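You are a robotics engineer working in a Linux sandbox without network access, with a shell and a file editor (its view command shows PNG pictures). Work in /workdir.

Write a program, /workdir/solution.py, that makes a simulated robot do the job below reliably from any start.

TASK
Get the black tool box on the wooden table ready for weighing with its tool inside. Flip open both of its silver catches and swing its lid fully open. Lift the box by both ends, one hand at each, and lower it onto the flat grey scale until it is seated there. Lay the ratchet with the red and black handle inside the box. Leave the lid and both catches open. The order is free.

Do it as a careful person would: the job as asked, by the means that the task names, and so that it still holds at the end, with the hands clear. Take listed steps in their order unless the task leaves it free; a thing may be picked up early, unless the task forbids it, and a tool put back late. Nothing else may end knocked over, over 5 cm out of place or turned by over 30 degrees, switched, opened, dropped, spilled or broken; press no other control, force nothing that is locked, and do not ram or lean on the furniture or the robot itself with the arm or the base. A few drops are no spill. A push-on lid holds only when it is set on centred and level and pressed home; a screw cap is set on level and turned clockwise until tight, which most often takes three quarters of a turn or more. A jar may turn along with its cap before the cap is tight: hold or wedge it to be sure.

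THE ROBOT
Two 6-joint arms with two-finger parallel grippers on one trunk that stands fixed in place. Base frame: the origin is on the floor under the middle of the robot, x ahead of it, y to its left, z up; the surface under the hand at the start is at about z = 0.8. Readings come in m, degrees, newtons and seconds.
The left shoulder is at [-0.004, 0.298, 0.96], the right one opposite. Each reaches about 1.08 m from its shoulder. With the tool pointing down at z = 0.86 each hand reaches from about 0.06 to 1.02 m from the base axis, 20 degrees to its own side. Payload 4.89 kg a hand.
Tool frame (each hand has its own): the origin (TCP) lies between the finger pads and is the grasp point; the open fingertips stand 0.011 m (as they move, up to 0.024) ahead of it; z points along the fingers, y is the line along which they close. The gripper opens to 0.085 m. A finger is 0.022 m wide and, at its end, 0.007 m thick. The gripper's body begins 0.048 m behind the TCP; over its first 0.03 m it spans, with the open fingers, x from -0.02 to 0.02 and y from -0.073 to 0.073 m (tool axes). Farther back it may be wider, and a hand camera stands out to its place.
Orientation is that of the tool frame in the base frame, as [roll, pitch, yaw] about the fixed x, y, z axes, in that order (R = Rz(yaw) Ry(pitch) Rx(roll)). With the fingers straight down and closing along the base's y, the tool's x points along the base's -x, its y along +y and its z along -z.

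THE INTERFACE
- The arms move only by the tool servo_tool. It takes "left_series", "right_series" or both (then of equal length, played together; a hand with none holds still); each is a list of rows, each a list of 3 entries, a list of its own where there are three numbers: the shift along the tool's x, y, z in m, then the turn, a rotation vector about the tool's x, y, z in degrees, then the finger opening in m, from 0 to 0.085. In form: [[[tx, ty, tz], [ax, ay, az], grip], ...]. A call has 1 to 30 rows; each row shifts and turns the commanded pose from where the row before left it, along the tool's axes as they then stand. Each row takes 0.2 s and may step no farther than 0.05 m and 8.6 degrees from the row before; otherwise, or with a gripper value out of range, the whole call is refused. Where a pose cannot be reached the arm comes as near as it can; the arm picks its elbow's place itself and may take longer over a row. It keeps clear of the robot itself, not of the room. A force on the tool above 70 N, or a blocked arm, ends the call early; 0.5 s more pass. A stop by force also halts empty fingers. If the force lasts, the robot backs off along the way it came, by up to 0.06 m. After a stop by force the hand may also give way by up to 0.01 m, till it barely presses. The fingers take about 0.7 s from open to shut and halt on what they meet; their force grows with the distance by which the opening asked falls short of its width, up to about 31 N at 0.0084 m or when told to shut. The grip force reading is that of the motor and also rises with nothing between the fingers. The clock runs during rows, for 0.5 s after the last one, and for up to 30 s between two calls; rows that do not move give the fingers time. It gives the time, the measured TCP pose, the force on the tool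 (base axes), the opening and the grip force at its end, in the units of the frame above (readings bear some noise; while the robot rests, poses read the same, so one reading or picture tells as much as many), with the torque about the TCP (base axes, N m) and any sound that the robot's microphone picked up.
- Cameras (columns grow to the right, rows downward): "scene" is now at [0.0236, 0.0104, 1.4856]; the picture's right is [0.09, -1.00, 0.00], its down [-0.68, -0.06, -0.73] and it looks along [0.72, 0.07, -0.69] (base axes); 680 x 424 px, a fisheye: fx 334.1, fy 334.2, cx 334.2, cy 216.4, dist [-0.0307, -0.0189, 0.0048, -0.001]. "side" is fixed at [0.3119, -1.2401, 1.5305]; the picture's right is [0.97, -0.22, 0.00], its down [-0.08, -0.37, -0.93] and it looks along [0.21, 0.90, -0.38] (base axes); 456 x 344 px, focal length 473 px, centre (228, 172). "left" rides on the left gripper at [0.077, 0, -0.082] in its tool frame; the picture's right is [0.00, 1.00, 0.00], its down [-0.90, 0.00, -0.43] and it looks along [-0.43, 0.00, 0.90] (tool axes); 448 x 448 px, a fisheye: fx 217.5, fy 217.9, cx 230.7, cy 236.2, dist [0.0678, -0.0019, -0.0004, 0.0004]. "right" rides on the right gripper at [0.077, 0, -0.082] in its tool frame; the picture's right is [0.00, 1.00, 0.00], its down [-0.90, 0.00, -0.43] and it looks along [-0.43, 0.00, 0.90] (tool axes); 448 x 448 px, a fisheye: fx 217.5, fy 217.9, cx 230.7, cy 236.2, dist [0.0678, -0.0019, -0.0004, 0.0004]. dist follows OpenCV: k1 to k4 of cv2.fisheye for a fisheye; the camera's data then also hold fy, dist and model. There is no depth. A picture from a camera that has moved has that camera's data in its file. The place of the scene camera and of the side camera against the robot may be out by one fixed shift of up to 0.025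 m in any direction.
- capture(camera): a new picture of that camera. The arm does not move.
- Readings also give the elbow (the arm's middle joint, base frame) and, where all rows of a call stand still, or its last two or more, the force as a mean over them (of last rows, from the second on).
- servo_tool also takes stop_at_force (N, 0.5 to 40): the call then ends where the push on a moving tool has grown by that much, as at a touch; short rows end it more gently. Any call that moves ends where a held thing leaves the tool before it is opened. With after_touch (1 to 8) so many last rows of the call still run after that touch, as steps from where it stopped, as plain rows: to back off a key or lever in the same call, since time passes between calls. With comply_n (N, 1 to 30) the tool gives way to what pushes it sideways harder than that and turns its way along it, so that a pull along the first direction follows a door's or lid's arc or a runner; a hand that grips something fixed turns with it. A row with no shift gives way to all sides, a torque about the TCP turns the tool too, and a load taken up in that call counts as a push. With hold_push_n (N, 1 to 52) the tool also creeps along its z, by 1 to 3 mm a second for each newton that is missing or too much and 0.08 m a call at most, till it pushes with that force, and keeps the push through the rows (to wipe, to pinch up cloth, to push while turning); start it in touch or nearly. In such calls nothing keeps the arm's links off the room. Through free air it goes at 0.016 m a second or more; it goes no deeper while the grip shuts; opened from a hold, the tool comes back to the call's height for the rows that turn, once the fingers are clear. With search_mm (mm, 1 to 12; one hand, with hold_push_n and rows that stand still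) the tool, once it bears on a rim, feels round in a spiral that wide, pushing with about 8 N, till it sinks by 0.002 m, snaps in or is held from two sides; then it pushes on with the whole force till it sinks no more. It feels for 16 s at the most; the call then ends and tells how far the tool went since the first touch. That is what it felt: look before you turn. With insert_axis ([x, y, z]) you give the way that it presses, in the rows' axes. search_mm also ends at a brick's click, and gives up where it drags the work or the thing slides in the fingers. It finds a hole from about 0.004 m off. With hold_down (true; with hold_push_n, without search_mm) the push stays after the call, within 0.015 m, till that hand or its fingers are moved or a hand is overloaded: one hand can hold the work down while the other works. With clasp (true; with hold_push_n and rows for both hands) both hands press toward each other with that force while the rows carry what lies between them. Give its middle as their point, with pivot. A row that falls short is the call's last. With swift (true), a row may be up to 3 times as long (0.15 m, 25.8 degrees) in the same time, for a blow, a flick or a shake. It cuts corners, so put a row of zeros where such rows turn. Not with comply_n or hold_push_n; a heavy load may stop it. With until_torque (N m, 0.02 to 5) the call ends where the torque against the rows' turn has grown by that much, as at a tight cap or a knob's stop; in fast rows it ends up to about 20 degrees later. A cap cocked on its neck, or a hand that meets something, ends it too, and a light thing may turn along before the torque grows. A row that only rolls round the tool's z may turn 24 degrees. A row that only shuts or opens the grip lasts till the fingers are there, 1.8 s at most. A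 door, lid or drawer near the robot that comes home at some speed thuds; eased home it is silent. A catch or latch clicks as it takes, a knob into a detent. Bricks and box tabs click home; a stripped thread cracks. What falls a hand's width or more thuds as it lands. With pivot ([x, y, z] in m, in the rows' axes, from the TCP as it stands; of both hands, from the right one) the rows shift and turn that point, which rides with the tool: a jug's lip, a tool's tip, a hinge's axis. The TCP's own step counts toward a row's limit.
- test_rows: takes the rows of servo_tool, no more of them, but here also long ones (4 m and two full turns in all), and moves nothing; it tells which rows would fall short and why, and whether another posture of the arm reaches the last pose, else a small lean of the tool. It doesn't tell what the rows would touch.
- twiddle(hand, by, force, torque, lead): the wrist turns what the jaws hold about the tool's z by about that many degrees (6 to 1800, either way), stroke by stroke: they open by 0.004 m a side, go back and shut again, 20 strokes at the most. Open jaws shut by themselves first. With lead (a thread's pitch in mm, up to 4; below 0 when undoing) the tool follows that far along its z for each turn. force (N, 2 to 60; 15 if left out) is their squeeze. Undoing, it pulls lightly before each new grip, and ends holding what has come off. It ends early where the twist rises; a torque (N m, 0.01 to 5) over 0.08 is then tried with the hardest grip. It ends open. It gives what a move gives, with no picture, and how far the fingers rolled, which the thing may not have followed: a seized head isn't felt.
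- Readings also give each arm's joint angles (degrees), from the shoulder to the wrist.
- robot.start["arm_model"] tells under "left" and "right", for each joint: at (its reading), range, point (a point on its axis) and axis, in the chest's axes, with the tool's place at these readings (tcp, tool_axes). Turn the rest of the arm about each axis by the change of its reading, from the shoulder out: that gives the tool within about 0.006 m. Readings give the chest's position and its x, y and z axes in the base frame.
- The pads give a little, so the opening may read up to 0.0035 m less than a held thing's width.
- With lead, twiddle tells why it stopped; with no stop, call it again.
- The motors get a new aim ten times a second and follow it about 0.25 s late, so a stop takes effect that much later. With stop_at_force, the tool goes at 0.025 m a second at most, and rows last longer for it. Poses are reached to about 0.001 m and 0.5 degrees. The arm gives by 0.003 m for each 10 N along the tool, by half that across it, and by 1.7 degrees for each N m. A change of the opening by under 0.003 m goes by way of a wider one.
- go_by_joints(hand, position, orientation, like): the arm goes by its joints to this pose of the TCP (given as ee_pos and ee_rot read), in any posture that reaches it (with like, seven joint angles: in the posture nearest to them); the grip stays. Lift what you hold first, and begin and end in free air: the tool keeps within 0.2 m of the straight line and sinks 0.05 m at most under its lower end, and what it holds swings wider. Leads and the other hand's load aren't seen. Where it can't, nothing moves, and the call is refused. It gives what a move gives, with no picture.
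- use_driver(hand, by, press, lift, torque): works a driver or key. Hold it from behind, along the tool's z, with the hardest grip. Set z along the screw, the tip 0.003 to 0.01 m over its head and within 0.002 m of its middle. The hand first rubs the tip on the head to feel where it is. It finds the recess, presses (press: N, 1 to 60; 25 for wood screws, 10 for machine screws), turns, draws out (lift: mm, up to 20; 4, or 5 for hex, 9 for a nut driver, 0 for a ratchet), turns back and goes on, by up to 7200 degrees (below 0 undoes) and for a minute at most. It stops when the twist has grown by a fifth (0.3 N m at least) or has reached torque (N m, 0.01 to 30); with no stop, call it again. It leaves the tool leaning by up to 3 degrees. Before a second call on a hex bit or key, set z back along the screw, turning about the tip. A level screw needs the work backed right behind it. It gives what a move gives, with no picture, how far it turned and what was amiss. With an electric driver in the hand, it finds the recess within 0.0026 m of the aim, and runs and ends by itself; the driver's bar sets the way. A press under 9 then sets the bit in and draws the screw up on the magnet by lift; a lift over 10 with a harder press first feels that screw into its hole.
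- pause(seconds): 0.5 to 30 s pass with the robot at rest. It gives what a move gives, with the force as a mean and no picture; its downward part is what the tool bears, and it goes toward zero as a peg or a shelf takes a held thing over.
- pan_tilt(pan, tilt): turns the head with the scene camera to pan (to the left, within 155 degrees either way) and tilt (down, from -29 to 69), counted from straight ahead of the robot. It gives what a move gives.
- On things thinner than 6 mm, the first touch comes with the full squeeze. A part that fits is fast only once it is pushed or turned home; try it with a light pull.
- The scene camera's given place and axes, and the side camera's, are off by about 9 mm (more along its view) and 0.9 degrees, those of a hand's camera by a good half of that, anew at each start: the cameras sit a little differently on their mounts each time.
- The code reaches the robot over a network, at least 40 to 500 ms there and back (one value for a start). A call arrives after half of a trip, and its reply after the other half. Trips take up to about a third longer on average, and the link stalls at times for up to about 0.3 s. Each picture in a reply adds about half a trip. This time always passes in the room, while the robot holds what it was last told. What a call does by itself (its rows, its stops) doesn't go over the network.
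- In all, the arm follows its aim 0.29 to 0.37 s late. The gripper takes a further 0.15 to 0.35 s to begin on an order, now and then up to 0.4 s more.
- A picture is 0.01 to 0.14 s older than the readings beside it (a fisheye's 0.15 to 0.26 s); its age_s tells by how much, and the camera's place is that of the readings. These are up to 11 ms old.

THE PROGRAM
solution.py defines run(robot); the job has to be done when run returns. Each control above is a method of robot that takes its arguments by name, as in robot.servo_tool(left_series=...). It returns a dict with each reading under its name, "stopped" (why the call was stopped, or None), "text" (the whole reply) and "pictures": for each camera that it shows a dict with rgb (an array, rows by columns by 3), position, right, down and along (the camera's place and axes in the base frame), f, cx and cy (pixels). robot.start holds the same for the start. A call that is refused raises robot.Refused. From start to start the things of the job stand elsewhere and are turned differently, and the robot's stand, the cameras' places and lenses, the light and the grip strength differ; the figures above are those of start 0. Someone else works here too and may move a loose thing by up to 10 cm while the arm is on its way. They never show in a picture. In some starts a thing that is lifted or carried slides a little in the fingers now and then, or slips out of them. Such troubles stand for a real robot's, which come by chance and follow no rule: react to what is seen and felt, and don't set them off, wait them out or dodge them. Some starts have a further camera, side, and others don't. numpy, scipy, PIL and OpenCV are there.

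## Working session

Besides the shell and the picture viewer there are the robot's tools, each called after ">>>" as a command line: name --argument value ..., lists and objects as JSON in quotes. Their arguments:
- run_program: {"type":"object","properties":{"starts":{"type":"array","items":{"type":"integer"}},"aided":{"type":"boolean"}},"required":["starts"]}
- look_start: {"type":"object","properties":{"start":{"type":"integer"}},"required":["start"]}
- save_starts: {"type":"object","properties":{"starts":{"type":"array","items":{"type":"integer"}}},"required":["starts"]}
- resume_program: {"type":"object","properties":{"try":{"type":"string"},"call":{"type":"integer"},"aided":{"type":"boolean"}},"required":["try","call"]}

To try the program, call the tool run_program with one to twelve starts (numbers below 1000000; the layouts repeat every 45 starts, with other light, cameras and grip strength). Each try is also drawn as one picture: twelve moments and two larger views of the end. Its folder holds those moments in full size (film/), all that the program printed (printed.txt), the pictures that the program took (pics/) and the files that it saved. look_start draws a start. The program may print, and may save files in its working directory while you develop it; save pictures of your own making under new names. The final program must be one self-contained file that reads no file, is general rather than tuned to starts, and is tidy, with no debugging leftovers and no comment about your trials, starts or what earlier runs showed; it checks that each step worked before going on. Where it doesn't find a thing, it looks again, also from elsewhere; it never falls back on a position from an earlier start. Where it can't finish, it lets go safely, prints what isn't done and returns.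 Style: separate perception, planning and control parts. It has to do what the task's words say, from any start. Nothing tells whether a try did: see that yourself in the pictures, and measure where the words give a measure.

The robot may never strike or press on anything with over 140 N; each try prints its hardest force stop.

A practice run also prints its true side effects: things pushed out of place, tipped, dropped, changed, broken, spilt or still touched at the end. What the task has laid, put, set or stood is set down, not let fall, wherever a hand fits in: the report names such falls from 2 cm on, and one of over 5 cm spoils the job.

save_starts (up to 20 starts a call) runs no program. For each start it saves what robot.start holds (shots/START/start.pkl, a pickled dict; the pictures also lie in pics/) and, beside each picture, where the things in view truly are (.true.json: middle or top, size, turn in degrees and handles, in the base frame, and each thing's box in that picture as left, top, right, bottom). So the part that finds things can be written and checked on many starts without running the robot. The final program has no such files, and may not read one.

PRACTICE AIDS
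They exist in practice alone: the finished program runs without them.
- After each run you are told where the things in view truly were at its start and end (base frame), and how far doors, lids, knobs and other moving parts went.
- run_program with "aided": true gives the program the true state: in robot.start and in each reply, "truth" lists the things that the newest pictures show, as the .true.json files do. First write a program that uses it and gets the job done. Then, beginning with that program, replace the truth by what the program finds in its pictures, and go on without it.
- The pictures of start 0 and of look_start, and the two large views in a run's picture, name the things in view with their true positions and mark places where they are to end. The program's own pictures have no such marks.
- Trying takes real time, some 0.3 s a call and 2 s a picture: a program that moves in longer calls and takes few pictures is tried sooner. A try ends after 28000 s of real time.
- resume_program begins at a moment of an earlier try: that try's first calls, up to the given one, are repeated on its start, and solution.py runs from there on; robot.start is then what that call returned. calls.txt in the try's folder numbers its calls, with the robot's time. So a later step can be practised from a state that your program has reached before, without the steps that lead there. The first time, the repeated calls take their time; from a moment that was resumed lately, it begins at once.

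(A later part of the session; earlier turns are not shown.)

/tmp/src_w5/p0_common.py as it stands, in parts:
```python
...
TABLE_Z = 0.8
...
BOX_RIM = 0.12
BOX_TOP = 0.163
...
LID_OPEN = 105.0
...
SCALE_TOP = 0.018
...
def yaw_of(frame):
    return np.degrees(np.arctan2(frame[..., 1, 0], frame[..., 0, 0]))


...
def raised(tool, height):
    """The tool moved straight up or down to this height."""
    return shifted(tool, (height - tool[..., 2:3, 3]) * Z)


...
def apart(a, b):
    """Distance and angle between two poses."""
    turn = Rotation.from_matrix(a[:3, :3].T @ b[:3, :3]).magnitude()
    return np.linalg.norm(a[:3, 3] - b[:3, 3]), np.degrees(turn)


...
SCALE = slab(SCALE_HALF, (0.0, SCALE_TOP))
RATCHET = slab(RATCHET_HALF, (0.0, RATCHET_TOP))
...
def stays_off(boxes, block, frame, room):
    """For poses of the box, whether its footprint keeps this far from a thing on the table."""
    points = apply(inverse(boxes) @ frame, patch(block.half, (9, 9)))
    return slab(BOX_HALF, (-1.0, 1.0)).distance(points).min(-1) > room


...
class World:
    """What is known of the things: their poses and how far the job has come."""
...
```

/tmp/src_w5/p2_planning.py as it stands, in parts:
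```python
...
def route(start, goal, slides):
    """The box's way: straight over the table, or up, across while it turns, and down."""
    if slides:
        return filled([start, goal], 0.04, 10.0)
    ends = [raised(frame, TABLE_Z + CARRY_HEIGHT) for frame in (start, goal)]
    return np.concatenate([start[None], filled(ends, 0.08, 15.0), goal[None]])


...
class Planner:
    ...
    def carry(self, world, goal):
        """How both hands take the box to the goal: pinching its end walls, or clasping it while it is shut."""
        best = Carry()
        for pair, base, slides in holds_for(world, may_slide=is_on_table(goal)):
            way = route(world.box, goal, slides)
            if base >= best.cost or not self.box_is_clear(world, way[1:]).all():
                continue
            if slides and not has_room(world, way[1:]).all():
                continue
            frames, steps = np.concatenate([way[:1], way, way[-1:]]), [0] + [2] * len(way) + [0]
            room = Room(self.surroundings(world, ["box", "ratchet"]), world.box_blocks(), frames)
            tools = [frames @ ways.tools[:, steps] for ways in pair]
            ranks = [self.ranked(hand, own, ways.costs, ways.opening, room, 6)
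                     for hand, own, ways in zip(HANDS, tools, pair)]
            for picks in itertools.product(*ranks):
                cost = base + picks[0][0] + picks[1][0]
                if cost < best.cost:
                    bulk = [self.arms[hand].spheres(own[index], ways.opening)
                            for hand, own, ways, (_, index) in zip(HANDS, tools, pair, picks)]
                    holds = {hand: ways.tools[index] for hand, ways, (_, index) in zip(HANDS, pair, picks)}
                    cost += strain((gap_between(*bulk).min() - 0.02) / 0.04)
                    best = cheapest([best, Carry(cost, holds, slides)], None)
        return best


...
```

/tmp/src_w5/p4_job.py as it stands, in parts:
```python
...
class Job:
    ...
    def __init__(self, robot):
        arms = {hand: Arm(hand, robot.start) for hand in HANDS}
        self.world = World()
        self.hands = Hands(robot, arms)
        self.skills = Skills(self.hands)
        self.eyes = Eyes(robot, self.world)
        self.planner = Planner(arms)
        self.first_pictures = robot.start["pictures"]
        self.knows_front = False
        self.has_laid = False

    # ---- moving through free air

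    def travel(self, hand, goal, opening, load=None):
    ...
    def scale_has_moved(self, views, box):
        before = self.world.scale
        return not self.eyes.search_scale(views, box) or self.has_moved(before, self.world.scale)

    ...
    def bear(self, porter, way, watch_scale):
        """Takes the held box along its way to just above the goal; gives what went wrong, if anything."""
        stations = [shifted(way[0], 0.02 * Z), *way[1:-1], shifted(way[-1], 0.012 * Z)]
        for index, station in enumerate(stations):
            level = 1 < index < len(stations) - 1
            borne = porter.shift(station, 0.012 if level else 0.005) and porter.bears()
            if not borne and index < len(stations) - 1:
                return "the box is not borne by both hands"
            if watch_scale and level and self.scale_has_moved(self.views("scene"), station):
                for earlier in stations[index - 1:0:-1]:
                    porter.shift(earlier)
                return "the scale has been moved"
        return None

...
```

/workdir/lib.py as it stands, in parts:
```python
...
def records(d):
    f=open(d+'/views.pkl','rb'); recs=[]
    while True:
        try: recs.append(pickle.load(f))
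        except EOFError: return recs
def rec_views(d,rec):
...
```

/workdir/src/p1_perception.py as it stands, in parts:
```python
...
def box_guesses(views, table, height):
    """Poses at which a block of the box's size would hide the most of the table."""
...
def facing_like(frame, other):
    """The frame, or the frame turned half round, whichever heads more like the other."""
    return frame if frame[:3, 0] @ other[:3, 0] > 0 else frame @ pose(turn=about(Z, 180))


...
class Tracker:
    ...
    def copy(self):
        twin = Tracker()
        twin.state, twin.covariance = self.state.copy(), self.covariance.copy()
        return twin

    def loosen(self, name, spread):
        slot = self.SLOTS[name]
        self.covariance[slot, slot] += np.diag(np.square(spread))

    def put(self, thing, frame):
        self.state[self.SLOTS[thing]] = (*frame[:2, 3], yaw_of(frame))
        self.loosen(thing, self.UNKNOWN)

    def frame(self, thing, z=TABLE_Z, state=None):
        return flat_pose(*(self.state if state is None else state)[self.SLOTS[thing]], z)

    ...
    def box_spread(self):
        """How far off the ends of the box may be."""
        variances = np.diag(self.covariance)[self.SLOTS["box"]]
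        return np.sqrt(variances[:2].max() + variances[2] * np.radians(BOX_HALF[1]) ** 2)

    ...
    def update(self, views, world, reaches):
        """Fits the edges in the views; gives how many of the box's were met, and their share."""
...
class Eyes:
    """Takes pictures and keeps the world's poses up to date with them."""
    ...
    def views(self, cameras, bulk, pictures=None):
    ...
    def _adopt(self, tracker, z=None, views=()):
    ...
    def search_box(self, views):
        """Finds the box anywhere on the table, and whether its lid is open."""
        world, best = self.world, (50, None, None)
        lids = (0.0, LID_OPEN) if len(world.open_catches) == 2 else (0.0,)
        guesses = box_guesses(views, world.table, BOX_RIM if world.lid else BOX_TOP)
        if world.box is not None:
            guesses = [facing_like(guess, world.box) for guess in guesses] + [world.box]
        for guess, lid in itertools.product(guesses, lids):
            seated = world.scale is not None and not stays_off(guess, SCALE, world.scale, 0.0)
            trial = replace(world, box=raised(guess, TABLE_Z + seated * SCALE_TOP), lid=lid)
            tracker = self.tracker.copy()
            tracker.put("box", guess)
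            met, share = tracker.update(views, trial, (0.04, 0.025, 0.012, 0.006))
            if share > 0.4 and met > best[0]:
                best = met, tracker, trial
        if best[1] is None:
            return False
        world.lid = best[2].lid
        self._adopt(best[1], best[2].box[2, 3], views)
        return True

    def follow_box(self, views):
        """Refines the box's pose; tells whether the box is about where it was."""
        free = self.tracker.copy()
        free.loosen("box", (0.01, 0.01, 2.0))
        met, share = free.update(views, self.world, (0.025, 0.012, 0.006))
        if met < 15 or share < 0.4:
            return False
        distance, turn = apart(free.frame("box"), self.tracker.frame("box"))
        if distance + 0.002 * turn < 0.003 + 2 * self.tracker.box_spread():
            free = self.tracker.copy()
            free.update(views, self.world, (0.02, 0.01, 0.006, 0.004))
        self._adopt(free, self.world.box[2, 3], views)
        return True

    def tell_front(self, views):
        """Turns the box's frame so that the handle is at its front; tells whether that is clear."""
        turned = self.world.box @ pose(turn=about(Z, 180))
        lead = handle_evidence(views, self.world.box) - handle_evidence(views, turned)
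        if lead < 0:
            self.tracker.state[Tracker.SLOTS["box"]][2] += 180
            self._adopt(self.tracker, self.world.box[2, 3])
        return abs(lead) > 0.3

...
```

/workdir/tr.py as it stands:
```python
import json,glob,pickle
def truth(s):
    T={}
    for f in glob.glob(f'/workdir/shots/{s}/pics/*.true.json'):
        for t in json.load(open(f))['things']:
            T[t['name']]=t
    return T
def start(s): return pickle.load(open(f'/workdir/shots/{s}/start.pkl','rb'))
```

```bash
cd /workdir && python3 - <<'E'
p='src/p1_perception.py'; s=open(p).read()
old=s[s.index('        free = self.tracker.copy()\n        free.loosen'):s.index('    def tell_front')]
new='''        moved, stayed = self.tracker.copy(), self.tracker.copy()
        moved.loosen("box", (0.01, 0.01, 2.0))
        met, share = moved.update(views, self.world, (0.025, 0.012, 0.006))
        if met < 15 or share < 0.4:
            return False
        distance, turn = apart(moved.frame("box"), self.tracker.frame("box"))
        is_near = distance + 0.002 * turn < 0.003 + 2 * self.tracker.box_spread()
        fits_as_well = stayed.update(views, self.world, (0.02, 0.01, 0.006, 0.004))[0] > 0.8 * met
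        self._adopt(stayed if is_near or fits_as_well else moved, self.world.box[2, 3], views)
        return True

'''
s=s.replace(old,new)
old=s[s.index('        world, best = self.world, (50, None, None)'):s.index('    def follow_box')]
new='''        world, best = self.world, (50, None, None)
        lids = (0.0, LID_OPEN) if len(world.open_catches) == 2 else (0.0,)
        guesses = box_guesses(views, world.table, BOX_RIM if world.lid else BOX_TOP)
        if world.box is not None:
            guesses = [facing_like(guess, world.box) for guess in guesses]
        tries = [(guess, (0.04, 0.025, 0.012, 0.006), 1.0) for guess in guesses]
        if world.box is not None:
            tries += [(world.box, (0.04, 0.025, 0.012, 0.006), 1.0), (world.box, (0.008, 0.006), 1.15)]
        for (guess, reaches, credit), lid in itertools.product(tries, lids):
            seated = world.scale is not None and not stays_off(guess, SCALE, world.scale, 0.0)
            trial = replace(world, box=raised(guess, TABLE_Z + seated * SCALE_TOP), lid=lid)
            tracker = self.tracker.copy()
            tracker.put("box", guess)
            met, share = tracker.update(views, trial, reaches)
            if share > 0.4 and credit * met > best[0]:
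                best = credit * met, tracker, trial
        if best[1] is None:
            return False
        world.lid = best[2].lid
        self._adopt(best[1], best[2].box[2, 3], views)
        return True

'''
s=s.replace(old,new)
open(p,'w').write(s)
E
cat > t14.py <<'E'
# replay of search_box and search_scale on recorded views
from lib import *
for d in sys.argv[1:]:
    recs=records(d); tr_txt=open(d+'/trace.txt').read().split('\n')
    for rec in recs:
        w=World(**rec['world'])
        if w.box is None or w.table is None: continue
        k=[i for i,l in enumerate(tr_txt) if l.startswith('  #%d pic'%rec['n'])]
        if not k: continue
        nxt=[l for l in tr_txt[k[0]+1:k[0]+30] if not l.startswith('Tracker')]
        if not nxt or 'search_box' not in nxt[0]: continue
        vs,tr=rec_views(d,rec); E=Eyes(None,w); E.tracker=tr; b=w.box
        ok=E.search_box(vs)
        print(d[-7:],'#%3d'%rec['n'],'before %.4f %.4f %.1f'%(*b[:2,3],yaw_of(b)),'now',ok,'%.4f %.4f %.1f lid %d'%(*w.box[:2,3],yaw_of(w.box),w.lid),'was',nxt[0][19:],flush=True)
E
python3 t14.py runs/016_start83 runs/016_start72 runs/016_start74 runs/016_start73
```

```text
start83 # 54 before 0.7049 0.1514 157.8 now True 0.7070 0.1511 157.2 lid 105 was True lid 105 (0.7068 0.1511 157.2) sp1.8
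start83 # 76 before 0.7126 0.1694 156.8 now True 0.7121 0.1684 156.6 lid 105 was True lid 105 (0.7124 0.1687 156.6) sp2.1
start83 #108 before 0.7059 0.1510 157.4 now True 0.7063 0.1506 157.3 lid 105 was True lid 105 (0.7060 0.1505 157.2) sp2.1
start83 #149 before 0.3356 -0.0187 -161.0 now True 0.3336 -0.0191 -160.8 lid 105 was True lid 105 (0.3336 -0.0191 -160.8) sp0.8
start72 #120 before 0.5591 -0.0003 -149.7 now True 0.5563 -0.0022 -150.4 lid 105 was True lid 105 (0.5558 -0.0017 -150.8) sp1.1
start72 #151 before 0.5615 0.0016 -149.4 now True 0.5601 -0.0002 -149.1 lid 105 was True lid 105 (0.5600 -0.0002 -149.1) sp0.9
start72 #200 before 0.5597 -0.0006 -149.2 now True 0.5552 -0.0042 -150.0 lid 105 was True lid 105 (0.5545 -0.0036 -150.4) sp1.2
start72 #243 before 0.5609 -0.0004 -149.2 now True 0.5622 -0.0012 -149.1 lid 105 was True lid 105 (0.5622 -0.0012 -149.1) sp0.9
start72 #289 before 0.5617 -0.0016 -149.1 now True 0.5572 -0.0054 -150.2 lid 105 was True lid 105 (0.5564 -0.0046 -150.7) sp1.2
start72 #333 before 0.5627 -0.0019 -149.4 now True 0.5582 -0.0056 -149.6 lid 105 was True lid 105 (0.5569 -0.0058 -150.4) sp1.2
start72 #375 before 0.5629 -0.0026 -149.1 now True 0.5572 -0.0049 -150.5 lid 105 was True lid 105 (0.5572 -0.0049 -150.5) sp1.1
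start72 #417 before 0.5633 -0.0023 -149.1 now True 0.5590 -0.0053 -149.3 lid 105 was True lid 105 (0.5580 -0.0062 -150.0) sp1.3
start72 #460 before 0.5632 -0.0013 -148.6 now True 0.5648 -0.0019 -148.9 lid 105 was True lid 105 (0.5648 -0.0019 -148.9) sp0.9
start72 #506 before 0.5645 -0.0022 -149.0 now True 0.5599 -0.0057 -149.2 lid 105 was True lid 105 (0.5588 -0.0049 -149.8) sp1.1
start72 #549 before 0.5648 -0.0020 -148.5 now True 0.5604 -0.0052 -148.9 lid 105 was True lid 105 (0.5597 -0.0044 -149.5) sp1.1
start74 # 66 before 0.7174 -0.1222 -67.7 now True 0.7182 -0.1221 -67.9 lid 105 was True lid 105 (0.7183 -0.1221 -67.9) sp1.3
start74 # 96 before 0.7175 -0.1221 -68.0 now True 0.7203 -0.1236 -67.1 lid 105 was True lid 105 (0.7203 -0.1236 -67.1) sp1.4
start74 #124 before 0.7195 -0.1235 -67.1 now True 0.7193 -0.1242 -66.2 lid 105 was True lid 105 (0.7193 -0.1242 -66.2) sp1.4
start74 #182 before 0.2978 0.0329 -37.4 now True 0.2975 0.0320 -37.4 lid 105 was True lid 105 (0.2975 0.0319 -37.4) sp1.1
start73 # 84 before 0.8166 0.2812 -33.5 now True 0.8421 0.2721 -26.6 lid 105 was True lid 105 (0.8421 0.2721 -26.6) sp1.7
start73 #125 before 0.5041 0.2434 -43.3 now True 0.5054 0.2439 -43.9 lid 105 was True lid 105 (0.5054 0.2439 -43.9) sp0.9
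```

```bash
cd /workdir && python3 - <<'E'
p='src/p1_perception.py'; s=open(p).read(); o=open('/tmp/src_w5/p1_perception.py').read()
cut=lambda t:t[t.index('        world, best = self.world, (50, None, None)'):t.index('    def follow_box')]
s=s.replace(cut(s),cut(o)); open(p,'w').write(s)

p='src/p2_planning.py'; s=open(p).read()
old='''            way = route(world.box, goal, slides)
            if base >= best.cost'''
new='''            way = route(world.box, goal, slides)
            base += 2.0 * (not world.ratchet_inside and not stays_off(way, RATCHET, world.ratchet, 0.0).all())
            if base >= best.cost'''
assert old in s; s=s.replace(old,new); open(p,'w').write(s)

p='src/p4_job.py'; s=open(p).read()
old='''        self.has_laid = False

'''
new='''        self.has_laid = False
        self.returns = 0            # carries that were turned back because of the scale

'''
assert old in s; s=s.replace(old,new)
old='''            if watch_scale and level and self.scale_has_moved(self.views("scene"), station):
'''
new='''            if watch_scale and level and self.returns < 2 and self.scale_has_moved(self.views("scene"), station):
                self.returns += 1
'''
assert old in s; s=s.replace(old,new); open(p,'w').write(s)
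E
./build.sh dev.py; (python3 t3.py $(seq 0 2 44) > /tmp/o3a.txt & python3 t3.py $(seq 1 2 44) > /tmp/o3b.txt; wait); sort -n /tmp/o3a.txt /tmp/o3b.txt | cut -c1-250
```

```text
2254 solution.py
 0 0.88  0.01  151 clasp[3.0 L-30,18R-0,-28→0.36,-0.05,180] open[0.0 0.0 0.3@103] pinch[1.6 L30,0R30,0→S 0.58,0.17,156] rat[0.0] 11.1(n63 c9) 5.9(n528 c74) 19s
 1 0.75  0.27   59 SLIDE[7.3 L0,0R18,-0→0.71,0.10,30] open[0.0 0.0 0.4@103] rat[0.0] pinch[1.8 L40,0R20,0→S 0.39,0.22,97] inf(n63 c123) 9.7(n851 c184) inf(n434 c727) 71s
 2 0.68  0.31  144 clasp[2.6 L0,0R-0,-28→0.56,0.15,-150] open[0.0 0.0 0.3@103] pinch[1.6 L10,0R30,0→S 0.32,0.10,-101] rat[0.8] 6.4(n63 c27) 6.3(n814 c138) 32s
 3 0.83  0.15   32 open[0.0 0.0 1.1@103] rat[0.0] pinch[2.4 L40,0R40,0→S 0.46,0.09,90] 3.6(n63 c5) 3s
 4 0.90  0.06   33 open[0.0 0.1 2.2@95] pinch[1.8 L0,0R50,0→S 0.52,0.19,50] rat[0.0] 4.7(n63 c5) 1s
 5 0.74 -0.01 -102 open[0.4 0.0 1.1@103] pinch[4.7 L50,20R30,-10→0.66,0.05,-30] rat[0.4] pinch[1.4 L0,0R0,10→S 0.37,0.20,-51] 20.7(n63 c63) 9.2(n1078 c150) 7.1(n844 c217) 39s
 6 0.63  0.21   -4 open[0.0 0.0 0.3@103] rat[0.0] pinch[1.0 L0,0R0,0→S 0.34,0.17,-28] 1.7(n63 c3) 1s
 7 0.79  0.12    6 open[0.0 0.0 0.9@103] pinch[1.0 L0,0R10,0→0.76,0.05,0] rat[0.0] pinch[4.7 L0,10R-20,20→S 0.48,0.43,-71] inf(n63 c5) 7.7(n501 c72) 5.9(n488 c46) 16s
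 8 0.93 -0.17   85 SLIDE[6.3 L-21,-28R18,-0→0.81,-0.05,30] open[0.0 0.0 1.2@103] rat[0.2] pinch[6.9 L30,-20R30,20→S 0.96,0.18,-9] inf(n63 c0) 27.3(n111 c62) inf(n63 c0) 4s
 9 0.89  0.16 -162 clasp[1.9 L0,18R-30,-18→0.36,0.15,180] open[0.0 0.0 0.3@103] rat[0.4] pinch[1.5 L20,0R20,0→S 0.61,0.13,-142] 7.8(n63 c14) 5.1(n205 c20) 6s
10 0.66  0.14 -177 clasp[2.5 L0,0R-0,-28→0.61,-0.05,120] open[0.0 0.0 0.3@103] rat[0.0] pinch[2.2 L10,10R0,0→S 0.32,0.07,168] 17.8(n63 c6) 5.6(n1486 c166) 41s
11 0.81  0.24  -90 SLIDE[6.7 L0,0R-21,28→0.81,0.05,-30] open[0.0 0.0 1.2@103] rat[0.2] pinch[1.4 L30,0R0,0→S 0.42,0.19,-1] inf(n63 c5) 10.4(n263 c38) 11s
12 0.67 -0.18   -6 open[0.0 0.0 0.3@103] rat[0.2] pinch[1.0 L0,0R0,0→S 0.35,-0.18,-10] 1.9(n63 c3) 1s
13 0.82  0.10 -153 clasp[2.6 L0,0R-30,-28→0.61,0.35,150] open[0.0 0.0 1.4@103] rat[0.4] pinch[1.5 L30,0R0,0→S 0.41,0.03,146] 18.6(n63 c32) 6.8(n982 c196) 43s
14 0.94  0.16   19 clasp[2.6 L-0,-28R60,28→0.66,0.10,15] open[0.0 0.0 0.4@103] rat[0.0] pinch[1.4 L0,0R0,10→S 0.67,0.46,-47] 17.8(n63 c15) 4.9(n254 c54) 10s
15 0.95  0.30  177 clasp[4.2 L-30,28R-30,-28→0.41,0.10,150] open[0.0 0.0 0.8@103] rat[0.1] pinch[1.2 L20,0R0,0→S 0.63,0.37,178] 19.1(n63 c27) 7.7(n161 c47) 21s
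16 0.86 -0.00   -2 open[0.0 0.0 2.4@86] rat[0.4] pinch[1.1 L10,0R10,0→S 0.59,-0.10,12] 4.2(n63 c3) 2s
17 0.92 -0.11   76 SLIDE[6.3 L-21,-28R18,-0→0.81,-0.05,30] open[0.0 0.0 1.2@103] rat[0.2] pinch[2.2 L20,10R20,10→S 0.91,0.20,-14] inf(n63 c0) 10.3(n111 c16) inf(n63 c0) 5s
18 0.76 -0.17  164  inf(n63 c0) inf(n249 c0) 1s
19 0.91  0.25   -2 open[0.0 0.0 1.7@95] pinch[2.3 L20,10R50,0→0.41,0.10,0] rat[0.0] pinch[4.0 L-10,20R0,0→S 0.57,0.39,-24] inf(n63 c8) inf(n63 c8) 7.0(n496 c25) 6s
20 0.86  0.12   -5 open[0.0 0.0 1.7@95] rat[0.2] pinch[1.3 L10,0R20,0→S 0.51,0.23,32] 3.4(n63 c3) 2s
21 0.84  0.09 -170 clasp[1.8 L-15,18R-15,-28→S 0.57,0.02,115] open[0.0 0.0 0.3@103] rat[0.0] 5.5(n63 c10) 1s
22 0.89 -0.05   12 open[0.0 0.0 2.4@86] pinch[1.3 L10,0R20,0→S 0.60,0.08,49] rat[0.0] 4.3(n63 c5) 2s
23 0.69  0.04   85 open[0.0 0.1 0.8@103] rat[0.0] pinch[2.5 L30,10R30,-10→S 0.33,0.10,88] 3.5(n63 c4) 2s
24 0.86  0.19   -5 open[0.0 0.0 1.5@95] rat[0.0] pinch[1.5 L20,0R20,0→S 0.48,0.26,21] 3.2(n63 c4) 2s
25 0.90  0.30   95 SLIDE[6.4 L0,0R29,-13→0.71,0.05,60] open[0.0 0.0 0.4@103] rat[0.0] pinch[1.3 L0,0R30,0→S 0.48,0.26,80] inf(n63 c0) 8.8(n589 c16) 6s
26 0.89  0.16   18 clasp[2.8 L0,0R30,18→S 0.54,0.24,29] open[0.0 0.0 0.3@103] rat[0.0] 5.6(n63 c21) 2s
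27 0.85  0.07 -154 clasp[1.9 L0,18R-30,-18→0.56,0.00,-150] open[0.0 0.0 0.5@103] pinch[2.8 L30,0R40,0→S 0.51,0.33,100] rat[0.5] inf(n63 c20) 18.6(n854 c195) 21s
28 0.90  0.29  -29 open[0.1 0.0 1.5@95] rat[0.0] pinch[2.3 L30,10R20,10→S 0.50,0.24,-51] 4.1(n63 c5) 1s
29 0.72 -0.12  -68 open[0.0 0.0 0.3@103] pinch[1.9 L50,0R0,0→S 0.30,0.03,-39] rat[1.6] 4.4(n63 c12) 1s
30 0.84  0.25   29 clasp[4.4 L30,-10R45,28→0.71,0.20,15] open[0.0 0.0 0.4@103] pinch[1.0 L0,0R10,0→S 0.48,0.07,-12] rat[0.4] 6.8(n63 c15) 6.6(n239 c66) 7s
31 0.68  0.17    0 open[0.0 0.0 0.4@103] rat[0.0] pinch[1.0 L0,0R0,0→S 0.42,0.07,-52] 2.0(n63 c3) 1s
32 0.87  0.04  -18 open[0.0 0.0 1.7@95] pinch[1.2 L20,0R0,0→S 0.51,0.11,48] rat[0.0] 3.8(n63 c5) 2s
33 0.81  0.05  161 clasp[3.8 L-15,18R-0,-18→S 0.38,0.08,113] open[0.0 0.0 0.3@103] rat[0.0] 5.5(n63 c9) 2s
34 0.74  0.18   21 open[0.0 0.0 0.4@103] pinch[1.3 L10,0R20,0→S 0.41,0.25,12] rat[0.4] 2.3(n63 c11) 1s
35 0.84 -0.08    2 open[0.0 0.0 1.7@95] rat[0.1] pinch[1.0 L10,0R0,0→S 0.55,0.02,44] 3.2(n63 c3) 2s
36 0.76 -0.97  -97 open[0.4 0.0 1.6@103] rat[0.2] inf(n63 c0) inf(n63 c0) inf(n63 c0) 2s
37 0.81  0.09   86 SLIDE[6.0 L-28,0R18,-0→0.71,-0.10,60] open[0.0 0.0 0.4@103] rat[0.0] pinch[1.4 L-10,0R10,0→S 0.46,0.17,88] inf(n63 c0) 8.6(n523 c28) inf(n63 c0) 10s
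38 0.70  0.15  158 open[0.1 0.6 2.4@103] rat[0.1] pinch[1.4 L20,0R20,0→S 0.34,-0.02,-162] 5.2(n63 c4) 2s
39 0.76  0.13   13 open[0.0 0.0 0.8@103] pinch[1.0 L0,0R10,0→S 0.45,-0.04,32] rat[0.0] 2.5(n63 c5) 1s
40 0.73 -0.07   27 open[0.0 0.0 0.8@103] rat[0.0] pinch[1.0 L0,0R0,0→S 0.38,0.09,60] 2.4(n63 c3) 1s
41 0.71  0.07  114 SLIDE[6.0 L-28,0R18,-0→0.66,0.15,30] open[0.0 0.0 0.3@103] rat[0.0] pinch[1.0 L0,0R10,0→S 0.29,0.13,-6] 18.9(n63 c68) 7.8(n1164 c284) inf(n555 c665) 70s
42 0.91  0.28  -18 open[0.0 0.0 1.7@95] pinch[3.3 L20,10R20,20→S 0.55,0.18,45] rat[0.0] 5.4(n63 c20) 2s
43 0.91  0.30   21 clasp[5.2 L30,-10R60,28→0.71,0.10,-30] open[0.0 0.0 0.4@103] rat[0.0] pinch[1.8 L0,10R0,10→S 0.57,0.43,-52] inf(n63 c15) 7.7(n425 c118) inf(n63 c0) 21s
44 0.90  0.23  144 SLIDE[7.3 L-28,0R33,-55→0.86,0.10,150] clasp[2.1 L-30,18R-0,-28→S 0.56,-0.01,118] open[0.0 0.0 0.3@103] rat[0.0] inf(n63 c0) 12.9(n291 c67) 7s
```

>>> run_program --starts '[84,85,86,87,88,89,90,91,92,93,94,95]' --aided false

```text
start 84: the program ran to its end; ended at 233 s after 94 calls; force stops 0; side effects: none; picture: runs/017_start84/film.png
truly, at the start (base frame, m): left tool box catch middle [0.618, 0.234, 0.918], turned to 0.0 degrees (shut 0.0, open 80.0); right tool box catch middle [0.676, -0.016, 0.918], turned to 0.0 degrees (shut 0.0, open 80.0); tool box lid middle [0.751, 0.133, 0.952], turned to -0.0 degrees (shut 0.0, open 105.0); tool box middle [0.755, 0.134, 0.86], turned 13.0 degrees; parts scale middle [0.457, -0.038, 0.809], turned 99.0 degrees; ratchet middle [0.313, -0.323, 0.816], turned 42.0 degrees
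truly, at the end (base frame, m): left tool box catch middle [0.277, 0.021, 0.905], turned to 80.0 degrees (shut 0.0, open 80.0); right tool box catch middle [0.433, -0.231, 0.905], turned to 80.0 degrees (shut 0.0, open 80.0); tool box lid middle [0.584, 0.038, 1.033], turned to 105.0 degrees (shut 0.0, open 105.0); tool box middle [0.449, -0.046, 0.878], turned 32.0 degrees; parts scale middle [0.457, -0.038, 0.809], turned 99.0 degrees; ratchet middle [0.467, -0.077, 0.838], turned 121.0 degrees; inside of the tool box top [0.449, -0.046, 0.821], turned 32.0 degrees
truly, parts that move: left tool box catch turns from 0 (shut) to 80 (open) degrees: 0 at the start, 0 to 80 on the way, 80 at the end; right tool box catch turns from 0 (shut) to 80 (open) degrees: 0 at the start, 0 to 80 on the way, 80 at the end; tool box lid turns from 0 (shut) to 105 (open) degrees: -0 at the start, -0 to 105 on the way, 105 at the end; parts scale tare button slides from 0 (shut) to 2 (open) mm: -0 at the start, -0 to -0 on the way, -0 at the end
plan: open carryS(-0.00,0.01,-68) ratchet 2s
The open box stands on the scale with the ratchet in it.
calls 94 clock 231.9

start 85: the program ran to its end; ended at 240 s after 99 calls; force stops 0; side effects: none; picture: runs/017_start85/film.png
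truly, at the start (base frame, m): left tool box catch middle [0.572, -0.007, 0.918], turned to 0.0 degrees (shut 0.0, open 80.0); right tool box catch middle [0.688, -0.237, 0.918], turned to 0.0 degrees (shut 0.0, open 80.0); tool box lid middle [0.726, -0.074, 0.952], turned to -0.0 degrees (shut 0.0, open 105.0); tool box middle [0.729, -0.072, 0.86], turned 27.0 degrees; parts scale middle [0.386, 0.104, 0.809], turned 128.0 degrees; ratchet middle [0.353, -0.205, 0.816], turned -161.0 degrees
truly, at the end (base frame, m): left tool box catch middle [0.197, 0.067, 0.905], turned to 80.0 degrees (shut 0.0, open 80.0); right tool box catch middle [0.458, -0.075, 0.905], turned to 80.0 degrees (shut 0.0, open 80.0); tool box lid middle [0.457, 0.233, 1.033], turned to 105.0 degrees (shut 0.0, open 105.0); tool box middle [0.381, 0.093, 0.878], turned 61.0 degrees; parts scale middle [0.386, 0.104, 0.809], turned 128.0 degrees; ratchet middle [0.41, 0.078, 0.838], turned 152.0 degrees; inside of the tool box top [0.381, 0.093, 0.821], turned 61.0 degrees
truly, parts that move: left tool box catch turns from 0 (shut) to 80 (open) degrees: 0 at the start, 0 to 80 on the way, 80 at the end; right tool box catch turns from 0 (shut) to 80 (open) degrees: 0 at the start, 0 to 80 on the way, 80 at the end; tool box lid turns from 0 (shut) to 105 (open) degrees: -0 at the start, -0 to 105 on the way, 105 at the end; parts scale tare button slides from 0 (shut) to 2 (open) mm: -0 at the start, -0 to -0 on the way, -0 at the end
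plan: open ratchet carryS(-0.00,0.01,-68) 2s
The open box stands on the scale with the ratchet in it.
calls 99 clock 239.4

start 86: the program ran to its end; ended at 283 s after 105 calls; force stops 0; side effects: none; picture: runs/017_start86/film.png
truly, at the start (base frame, m): left tool box catch middle [0.638, -0.084, 0.918], turned to 0.0 degrees (shut 0.0, open 80.0); right tool box catch middle [0.873, 0.021, 0.918], turned to 0.0 degrees (shut 0.0, open 80.0); tool box lid middle [0.712, 0.066, 0.952], turned to -0.0 degrees (shut 0.0, open 105.0); tool box middle [0.71, 0.07, 0.86], turned 114.0 degrees; parts scale middle [0.302, 0.132, 0.809], turned 39.0 degrees; ratchet middle [0.557, -0.311, 0.816], turned -102.0 degrees
truly, at the end (base frame, m): left tool box catch middle [0.292, -0.044, 0.905], turned to 80.0 degrees (shut 0.0, open 80.0); right tool box catch middle [0.468, 0.195, 0.905], turned to 80.0 degrees (shut 0.0, open 80.0); tool box lid middle [0.162, 0.235, 1.033], turned to 105.0 degrees (shut 0.0, open 105.0); tool box middle [0.291, 0.141, 0.878], turned 144.0 degrees; parts scale middle [0.302, 0.132, 0.809], turned 39.0 degrees; ratchet middle [0.274, 0.117, 0.838], turned -126.0 degrees; inside of the tool box top [0.291, 0.141, 0.821], turned 144.0 degrees
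truly, parts that move: left tool box catch turns from 0 (shut) to 80 (open) degrees: 0 at the start, 0 to 80 on the way, 80 at the end; right tool box catch turns from 0 (shut) to 80 (open) degrees: 0 at the start, 0 to 80 on the way, 80 at the end; tool box lid turns from 0 (shut) to 105 (open) degrees: -0 at the start, -0 to 105 on the way, 105 at the end; parts scale tare button slides from 0 (shut) to 2 (open) mm: -0 at the start, -0 to -0 on the way, -0 at the end
plan: carryS(-0.00,0.02,105) open ratchet 15s
The open box stands on the scale with the ratchet in it.
calls 105 clock 282.2

start 87: the program ran to its end; ended at 276 s after 110 calls; force stops 0; side effects: none; picture: runs/017_start87/film.png
truly, at the start (base frame, m): left tool box catch middle [0.838, 0.434, 0.918], turned to 0.0 degrees (shut 0.0, open 80.0); right tool box catch middle [0.761, 0.189, 0.918], turned to 0.0 degrees (shut 0.0, open 80.0); tool box lid middle [0.901, 0.279, 0.952], turned to -0.0 degrees (shut 0.0, open 105.0); tool box middle [0.905, 0.278, 0.86], turned -18.0 degrees; parts scale middle [0.562, 0.192, 0.809], turned 127.0 degrees; ratchet middle [0.483, -0.151, 0.816], turned 169.0 degrees
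truly, at the end (base frame, m): left tool box catch middle [0.362, 0.21, 0.905], turned to 80.0 degrees (shut 0.0, open 80.0); right tool box catch middle [0.573, 0.001, 0.905], turned to 80.0 degrees (shut 0.0, open 80.0); tool box lid middle [0.657, 0.297, 1.033], turned to 105.0 degrees (shut 0.0, open 105.0); tool box middle [0.545, 0.184, 0.878], turned 45.0 degrees; parts scale middle [0.562, 0.192, 0.809], turned 127.0 degrees; ratchet middle [0.576, 0.158, 0.838], turned 135.0 degrees; inside of the tool box top [0.545, 0.184, 0.821], turned 45.0 degrees
truly, parts that move: left tool box catch turns from 0 (shut) to 80 (open) degrees: 0 at the start, 0 to 80 on the way, 80 at the end; right tool box catch turns from 0 (shut) to 80 (open) degrees: 0 at the start, 0 to 80 on the way, 80 at the end; tool box lid turns from 0 (shut) to 105 (open) degrees: -0 at the start, -0 to 105 on the way, 105 at the end; parts scale tare button slides from 0 (shut) to 2 (open) mm: -0 at the start, -0 to -0 on the way, -0 at the end
plan: open carryS(-0.00,0.02,-83) ratchet 4s
Setback: a move was stopped: stopped in row 9 (right hand): the held thing left the tool; the commanded pose is now the measured one.
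plan: ratchet 0s
The open box stands on the scale with the ratchet in it.
calls 110 clock 275.5

start 88: the program ran to its end; ended at 346 s after 128 calls; force stops 0; side effects: none; picture: runs/017_start88/film.png
truly, at the start (base frame, m): left tool box catch middle [0.758, 0.377, 0.918], turned to 0.0 degrees (shut 0.0, open 80.0); right tool box catch middle [0.849, 0.137, 0.918], turned to 0.0 degrees (shut 0.0, open 80.0); tool box lid middle [0.903, 0.294, 0.952], turned to -0.0 degrees (shut 0.0, open 105.0); tool box middle [0.907, 0.296, 0.86], turned 21.0 degrees; parts scale middle [0.574, 0.42, 0.809], turned 8.0 degrees; ratchet middle [0.492, -0.206, 0.816], turned 79.0 degrees
truly, at the end (base frame, m): left tool box catch middle [0.588, 0.613, 0.905], turned to 80.0 degrees (shut 0.0, open 80.0); right tool box catch middle [0.381, 0.4, 0.905], turned to 80.0 degrees (shut 0.0, open 80.0); tool box lid middle [0.678, 0.319, 1.033], turned to 105.0 degrees (shut 0.0, open 105.0); tool box middle [0.564, 0.429, 0.878], turned -44.0 degrees; parts scale middle [0.574, 0.42, 0.809], turned 8.0 degrees; ratchet middle [0.539, 0.405, 0.838], turned 46.0 degrees; inside of the tool box top [0.564, 0.429, 0.821], turned -44.0 degrees
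truly, parts that move: left tool box catch turns from 0 (shut) to 80 (open) degrees: 0 at the start, 0 to 80 on the way, 80 at the end; right tool box catch turns from 0 (shut) to 80 (open) degrees: 0 at the start, 0 to 80 on the way, 80 at the end; tool box lid turns from 0 (shut) to 105 (open) degrees: -0 at the start, -0 to 105 on the way, 105 at the end; parts scale tare button slides from 0 (shut) to 2 (open) mm: -0 at the start, -0 to -0 on the way, -0 at the end
plan: carry(0.71,0.10,15) open ratchet carryS(-0.01,0.01,-53) 15s
The open box stands on the scale with the ratchet in it.
calls 128 clock 344.7

start 89: the program ran to its end; ended at 344 s after 126 calls; force stops 0; side effects: none; picture: runs/017_start89/film.png
truly, at the start (base frame, m): left tool box catch middle [0.911, 0.063, 0.918], turned to 0.0 degrees (shut 0.0, open 80.0); right tool box catch middle [1.062, 0.27, 0.918], turned to 0.0 degrees (shut 0.0, open 80.0); tool box lid middle [0.9, 0.23, 0.952], turned to -0.0 degrees (shut 0.0, open 105.0); tool box middle [0.897, 0.232, 0.86], turned 144.0 degrees; parts scale middle [0.557, 0.001, 0.809], turned 170.0 degrees; ratchet middle [0.535, -0.254, 0.816], turned -18.0 degrees
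truly, at the end (base frame, m): left tool box catch middle [0.478, -0.173, 0.905], turned to 80.0 degrees (shut 0.0, open 80.0); right tool box catch middle [0.744, -0.041, 0.905], turned to 80.0 degrees (shut 0.0, open 80.0); tool box lid middle [0.491, 0.134, 1.033], turned to 105.0 degrees (shut 0.0, open 105.0); tool box middle [0.561, -0.008, 0.878], turned 116.0 degrees; parts scale middle [0.556, 0.001, 0.809], turned 170.0 degrees; ratchet middle [0.593, 0.006, 0.838], turned -154.0 degrees; inside of the tool box top [0.561, -0.008, 0.821], turned 116.0 degrees
truly, parts that move: left tool box catch turns from 0 (shut) to 80 (open) degrees: 0 at the start, 0 to 80 on the way, 80 at the end; right tool box catch turns from 0 (shut) to 80 (open) degrees: 0 at the start, 0 to 80 on the way, 80 at the end; tool box lid turns from 0 (shut) to 105 (open) degrees: -0 at the start, -0 to 105 on the way, 105 at the end; parts scale tare button slides from 0 (shut) to 2 (open) mm: -0 at the start, -0 to -0 on the way, -0 at the end
plan: carry(0.81,0.15,165) carryS(-0.01,0.01,-53) open ratchet 1s
Setback: the tool box has been moved.
plan: carryS(-0.01,0.01,-53) open ratchet 1s
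The open box stands on the scale with the ratchet in it.
calls 126 clock 342.5

start 90: the program ran to its end; ended at 364 s after 127 calls; force stops 0; side effects: none; picture: runs/017_start90/film.png
truly, at the start (base frame, m): left tool box catch middle [0.912, -0.152, 0.918], turned to 0.0 degrees (shut 0.0, open 80.0); right tool box catch middle [1.035, 0.073, 0.918], turned to 0.0 degrees (shut 0.0, open 80.0); tool box lid middle [0.879, 0.012, 0.952], turned to -0.0 degrees (shut 0.0, open 105.0); tool box middle [0.876, 0.014, 0.86], turned 151.0 degrees; parts scale middle [0.567, 0.179, 0.809], turned -166.0 degrees; ratchet middle [0.428, -0.334, 0.816], turned -172.0 degrees
truly, at the end (base frame, m): left tool box catch middle [0.625, -0.009, 0.905], turned to 80.0 degrees (shut 0.0, open 80.0); right tool box catch middle [0.745, 0.263, 0.905], turned to 80.0 degrees (shut 0.0, open 80.0); tool box lid middle [0.438, 0.237, 1.033], turned to 105.0 degrees (shut 0.0, open 105.0); tool box middle [0.583, 0.172, 0.878], turned 156.0 degrees; parts scale middle [0.567, 0.179, 0.809], turned -166.0 degrees; ratchet middle [0.597, 0.204, 0.838], turned -115.0 degrees; inside of the tool box top [0.583, 0.172, 0.821], turned 156.0 degrees; parts scale tare button middle [0.493, 0.249, 0.819], slid to -0.0 (shut 0.0, open 0.002)
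truly, parts that move: left tool box catch turns from 0 (shut) to 80 (open) degrees: 0 at the start, 0 to 80 on the way, 80 at the end; right tool box catch turns from 0 (shut) to 80 (open) degrees: 0 at the start, 0 to 80 on the way, 80 at the end; tool box lid turns from 0 (shut) to 105 (open) degrees: -0 at the start, -0 to 105 on the way, 105 at the end; parts scale tare button slides from 0 (shut) to 2 (open) mm: -0 at the start, -0 to -0 on the way, -0 at the end
plan: carry(0.36,-0.05,180) open carryS(-0.01,0.01,-38) ratchet 18s
The open box stands on the scale with the ratchet in it.
calls 127 clock 363.1

start 91: the program ran to its end; ended at 328 s after 117 calls; force stops 0; side effects: none; picture: runs/017_start91/film.png
truly, at the start (base frame, m): left tool box catch middle [0.582, 0.244, 0.918], turned to 0.0 degrees (shut 0.0, open 80.0); right tool box catch middle [0.801, 0.11, 0.918], turned to 0.0 degrees (shut 0.0, open 80.0); tool box lid middle [0.747, 0.269, 0.952], turned to -0.0 degrees (shut 0.0, open 105.0); tool box middle [0.749, 0.272, 0.86], turned 59.0 degrees; parts scale middle [0.384, 0.228, 0.809], turned 164.0 degrees; ratchet middle [0.414, -0.167, 0.816], turned 128.0 degrees
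truly, at the end (base frame, m): left tool box catch middle [0.25, 0.091, 0.905], turned to 80.0 degrees (shut 0.0, open 80.0); right tool box catch middle [0.545, 0.122, 0.905], turned to 80.0 degrees (shut 0.0, open 80.0); tool box lid middle [0.369, 0.375, 1.033], turned to 105.0 degrees (shut 0.0, open 105.0); tool box middle [0.386, 0.217, 0.878], turned 96.0 degrees; parts scale middle [0.384, 0.228, 0.809], turned 164.0 degrees; ratchet middle [0.417, 0.221, 0.838], turned -173.0 degrees; inside of the tool box top [0.386, 0.217, 0.821], turned 96.0 degrees
truly, parts that move: left tool box catch turns from 0 (shut) to 80 (open) degrees: 0 at the start, 0 to 80 on the way, 80 at the end; right tool box catch turns from 0 (shut) to 80 (open) degrees: 0 at the start, 0 to 80 on the way, 80 at the end; tool box lid turns from 0 (shut) to 105 (open) degrees: -0 at the start, -0 to 105 on the way, 105 at the end; parts scale tare button slides from 0 (shut) to 2 (open) mm: -0 at the start, -0 to -0 on the way, -0 at the end
plan: carry(0.71,0.25,30) open ratchet carryS(-0.00,0.01,-68) 54s
The open box stands on the scale with the ratchet in it.
calls 117 clock 326.5

start 92: the program ran to its end; ended at 348 s after 128 calls; force stops 0; side effects: none; picture: runs/017_start92/film.png
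truly, at the start (base frame, m): left tool box catch middle [0.691, 0.139, 0.918], turned to 0.0 degrees (shut 0.0, open 80.0); right tool box catch middle [0.841, 0.347, 0.918], turned to 0.0 degrees (shut 0.0, open 80.0); tool box lid middle [0.679, 0.306, 0.952], turned to -0.0 degrees (shut 0.0, open 105.0); tool box middle [0.676, 0.308, 0.86], turned 144.0 degrees; parts scale middle [0.319, 0.079, 0.809], turned -63.0 degrees; ratchet middle [0.568, -0.16, 0.816], turned 51.0 degrees
truly, at the end (base frame, m): left tool box catch middle [0.488, 0.176, 0.905], turned to 80.0 degrees (shut 0.0, open 80.0); right tool box catch middle [0.198, 0.235, 0.905], turned to 80.0 degrees (shut 0.0, open 80.0); tool box lid middle [0.289, -0.059, 1.033], turned to 105.0 degrees (shut 0.0, open 105.0); tool box middle [0.321, 0.097, 0.878], turned -102.0 degrees; parts scale middle [0.319, 0.079, 0.809], turned -63.0 degrees; ratchet middle [0.285, 0.106, 0.838], turned -11.0 degrees; inside of the tool box top [0.321, 0.097, 0.821], turned -102.0 degrees
truly, parts that move: left tool box catch turns from 0 (shut) to 80 (open) degrees: 0 at the start, 0 to 80 on the way, 80 at the end; right tool box catch turns from 0 (shut) to 80 (open) degrees: 0 at the start, 0 to 80 on the way, 80 at the end; tool box lid turns from 0 (shut) to 105 (open) degrees: -0 at the start, -0 to 105 on the way, 105 at the end; parts scale tare button slides from 0 (shut) to 2 (open) mm: -0 at the start, -0 to -0 on the way, -0 at the end
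plan: carry(0.56,0.15,-150) open carryS(-0.01,0.01,-38) ratchet 23s
The open box stands on the scale with the ratchet in it.
calls 128 clock 346.9

start 93: the program ran to its end; ended at 270 s after 101 calls; force stops 0; side effects: none; picture: runs/017_start93/film.png
truly, at the start (base frame, m): left tool box catch middle [0.67, 0.202, 0.918], turned to 0.0 degrees (shut 0.0, open 80.0); right tool box catch middle [0.805, -0.017, 0.918], turned to 0.0 degrees (shut 0.0, open 80.0); tool box lid middle [0.829, 0.149, 0.952], turned to -0.0 degrees (shut 0.0, open 105.0); tool box middle [0.832, 0.151, 0.86], turned 32.0 degrees; parts scale middle [0.464, 0.114, 0.809], turned 173.0 degrees; ratchet middle [0.451, -0.129, 0.816], turned -2.0 degrees
truly, at the end (base frame, m): left tool box catch middle [0.319, -0.021, 0.905], turned to 80.0 degrees (shut 0.0, open 80.0); right tool box catch middle [0.616, -0.018, 0.905], turned to 80.0 degrees (shut 0.0, open 80.0); tool box lid middle [0.464, 0.251, 1.033], turned to 105.0 degrees (shut 0.0, open 105.0); tool box middle [0.466, 0.092, 0.878], turned 91.0 degrees; parts scale middle [0.464, 0.114, 0.809], turned 173.0 degrees; ratchet middle [0.501, 0.092, 0.838], turned -179.0 degrees; inside of the tool box top [0.466, 0.091, 0.821], turned 91.0 degrees
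truly, parts that move: left tool box catch turns from 0 (shut) to 80 (open) degrees: 0 at the start, 0 to 80 on the way, 80 at the end; right tool box catch turns from 0 (shut) to 80 (open) degrees: 0 at the start, 0 to 80 on the way, 80 at the end; tool box lid turns from 0 (shut) to 105 (open) degrees: -0 at the start, -0 to 105 on the way, 105 at the end; parts scale tare button slides from 0 (shut) to 2 (open) mm: -0 at the start, -0 to -0 on the way, -0 at the end
plan: open ratchet carryS(-0.00,0.02,-83) 2s
The open box stands on the scale with the ratchet in it.
calls 101 clock 268.6

start 94: the program ran to its end; ended at 265 s after 98 calls; force stops 0; side effects: none; picture: runs/017_start94/film.png
truly, at the start (base frame, m): left tool box catch middle [0.733, 0.112, 0.918], turned to 0.0 degrees (shut 0.0, open 80.0); right tool box catch middle [0.872, -0.104, 0.918], turned to 0.0 degrees (shut 0.0, open 80.0); tool box lid middle [0.893, 0.062, 0.952], turned to -0.0 degrees (shut 0.0, open 105.0); tool box middle [0.896, 0.064, 0.86], turned 33.0 degrees; parts scale middle [0.515, 0.181, 0.809], turned -85.0 degrees; ratchet middle [0.532, -0.148, 0.816], turned -85.0 degrees
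truly, at the end (base frame, m): left tool box catch middle [0.337, 0.202, 0.905], turned to 80.0 degrees (shut 0.0, open 80.0); right tool box catch middle [0.563, 0.01, 0.905], turned to 80.0 degrees (shut 0.0, open 80.0); tool box lid middle [0.625, 0.312, 1.033], turned to 105.0 degrees (shut 0.0, open 105.0); tool box middle [0.522, 0.191, 0.878], turned 50.0 degrees; parts scale middle [0.515, 0.182, 0.809], turned -85.0 degrees; ratchet middle [0.548, 0.166, 0.838], turned 140.0 degrees; inside of the tool box top [0.522, 0.191, 0.821], turned 50.0 degrees
truly, parts that move: left tool box catch turns from 0 (shut) to 80 (open) degrees: 0 at the start, 0 to 80 on the way, 80 at the end; right tool box catch turns from 0 (shut) to 80 (open) degrees: 0 at the start, 0 to 80 on the way, 80 at the end; tool box lid turns from 0 (shut) to 105 (open) degrees: -0 at the start, -0 to 105 on the way, 105 at the end; parts scale tare button slides from 0 (shut) to 2 (open) mm: -0 at the start, -0 to -0 on the way, -0 at the end
plan: open carryS(-0.01,0.01,135) ratchet 2s
The open box stands on the scale with the ratchet in it.
calls 98 clock 263.1

start 95: the program ran to its end; ended at 354 s after 127 calls; force stops 0; side effects: none; picture: runs/017_start95/film.png
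truly, at the start (base frame, m): left tool box catch middle [0.89, 0.075, 0.918], turned to 0.0 degrees (shut 0.0, open 80.0); right tool box catch middle [0.639, 0.13, 0.918], turned to 0.0 degrees (shut 0.0, open 80.0); tool box lid middle [0.742, -0.002, 0.952], turned to -0.0 degrees (shut 0.0, open 105.0); tool box middle [0.741, -0.006, 0.86], turned -102.0 degrees; parts scale middle [0.389, 0.183, 0.809], turned -21.0 degrees; ratchet middle [0.288, -0.332, 0.816], turned -60.0 degrees
truly, at the end (base frame, m): left tool box catch middle [0.422, 0.379, 0.905], turned to 80.0 degrees (shut 0.0, open 80.0); right tool box catch middle [0.19, 0.194, 0.905], turned to 80.0 degrees (shut 0.0, open 80.0); tool box lid middle [0.474, 0.075, 1.033], turned to 105.0 degrees (shut 0.0, open 105.0); tool box middle [0.375, 0.2, 0.878], turned -51.0 degrees; parts scale middle [0.389, 0.183, 0.809], turned -21.0 degrees; ratchet middle [0.404, 0.212, 0.838], turned -156.0 degrees; inside of the tool box top [0.375, 0.2, 0.821], turned -51.0 degrees
truly, parts that move: left tool box catch turns from 0 (shut) to 80 (open) degrees: 0 at the start, 0 to 80 on the way, 80 at the end; right tool box catch turns from 0 (shut) to 80 (open) degrees: 0 at the start, 0 to 80 on the way, 80 at the end; tool box lid turns from 0 (shut) to 105 (open) degrees: -0 at the start, -0 to 105 on the way, 105 at the end; parts scale tare button slides from 0 (shut) to 2 (open) mm: -0 at the start, -0 to -0 on the way, -0 at the end
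plan: open carry(0.66,0.05,-30) ratchet carryS(-0.02,0.01,-30) 33s
The open box stands on the scale with the ratchet in it.
calls 127 clock 352.5
```

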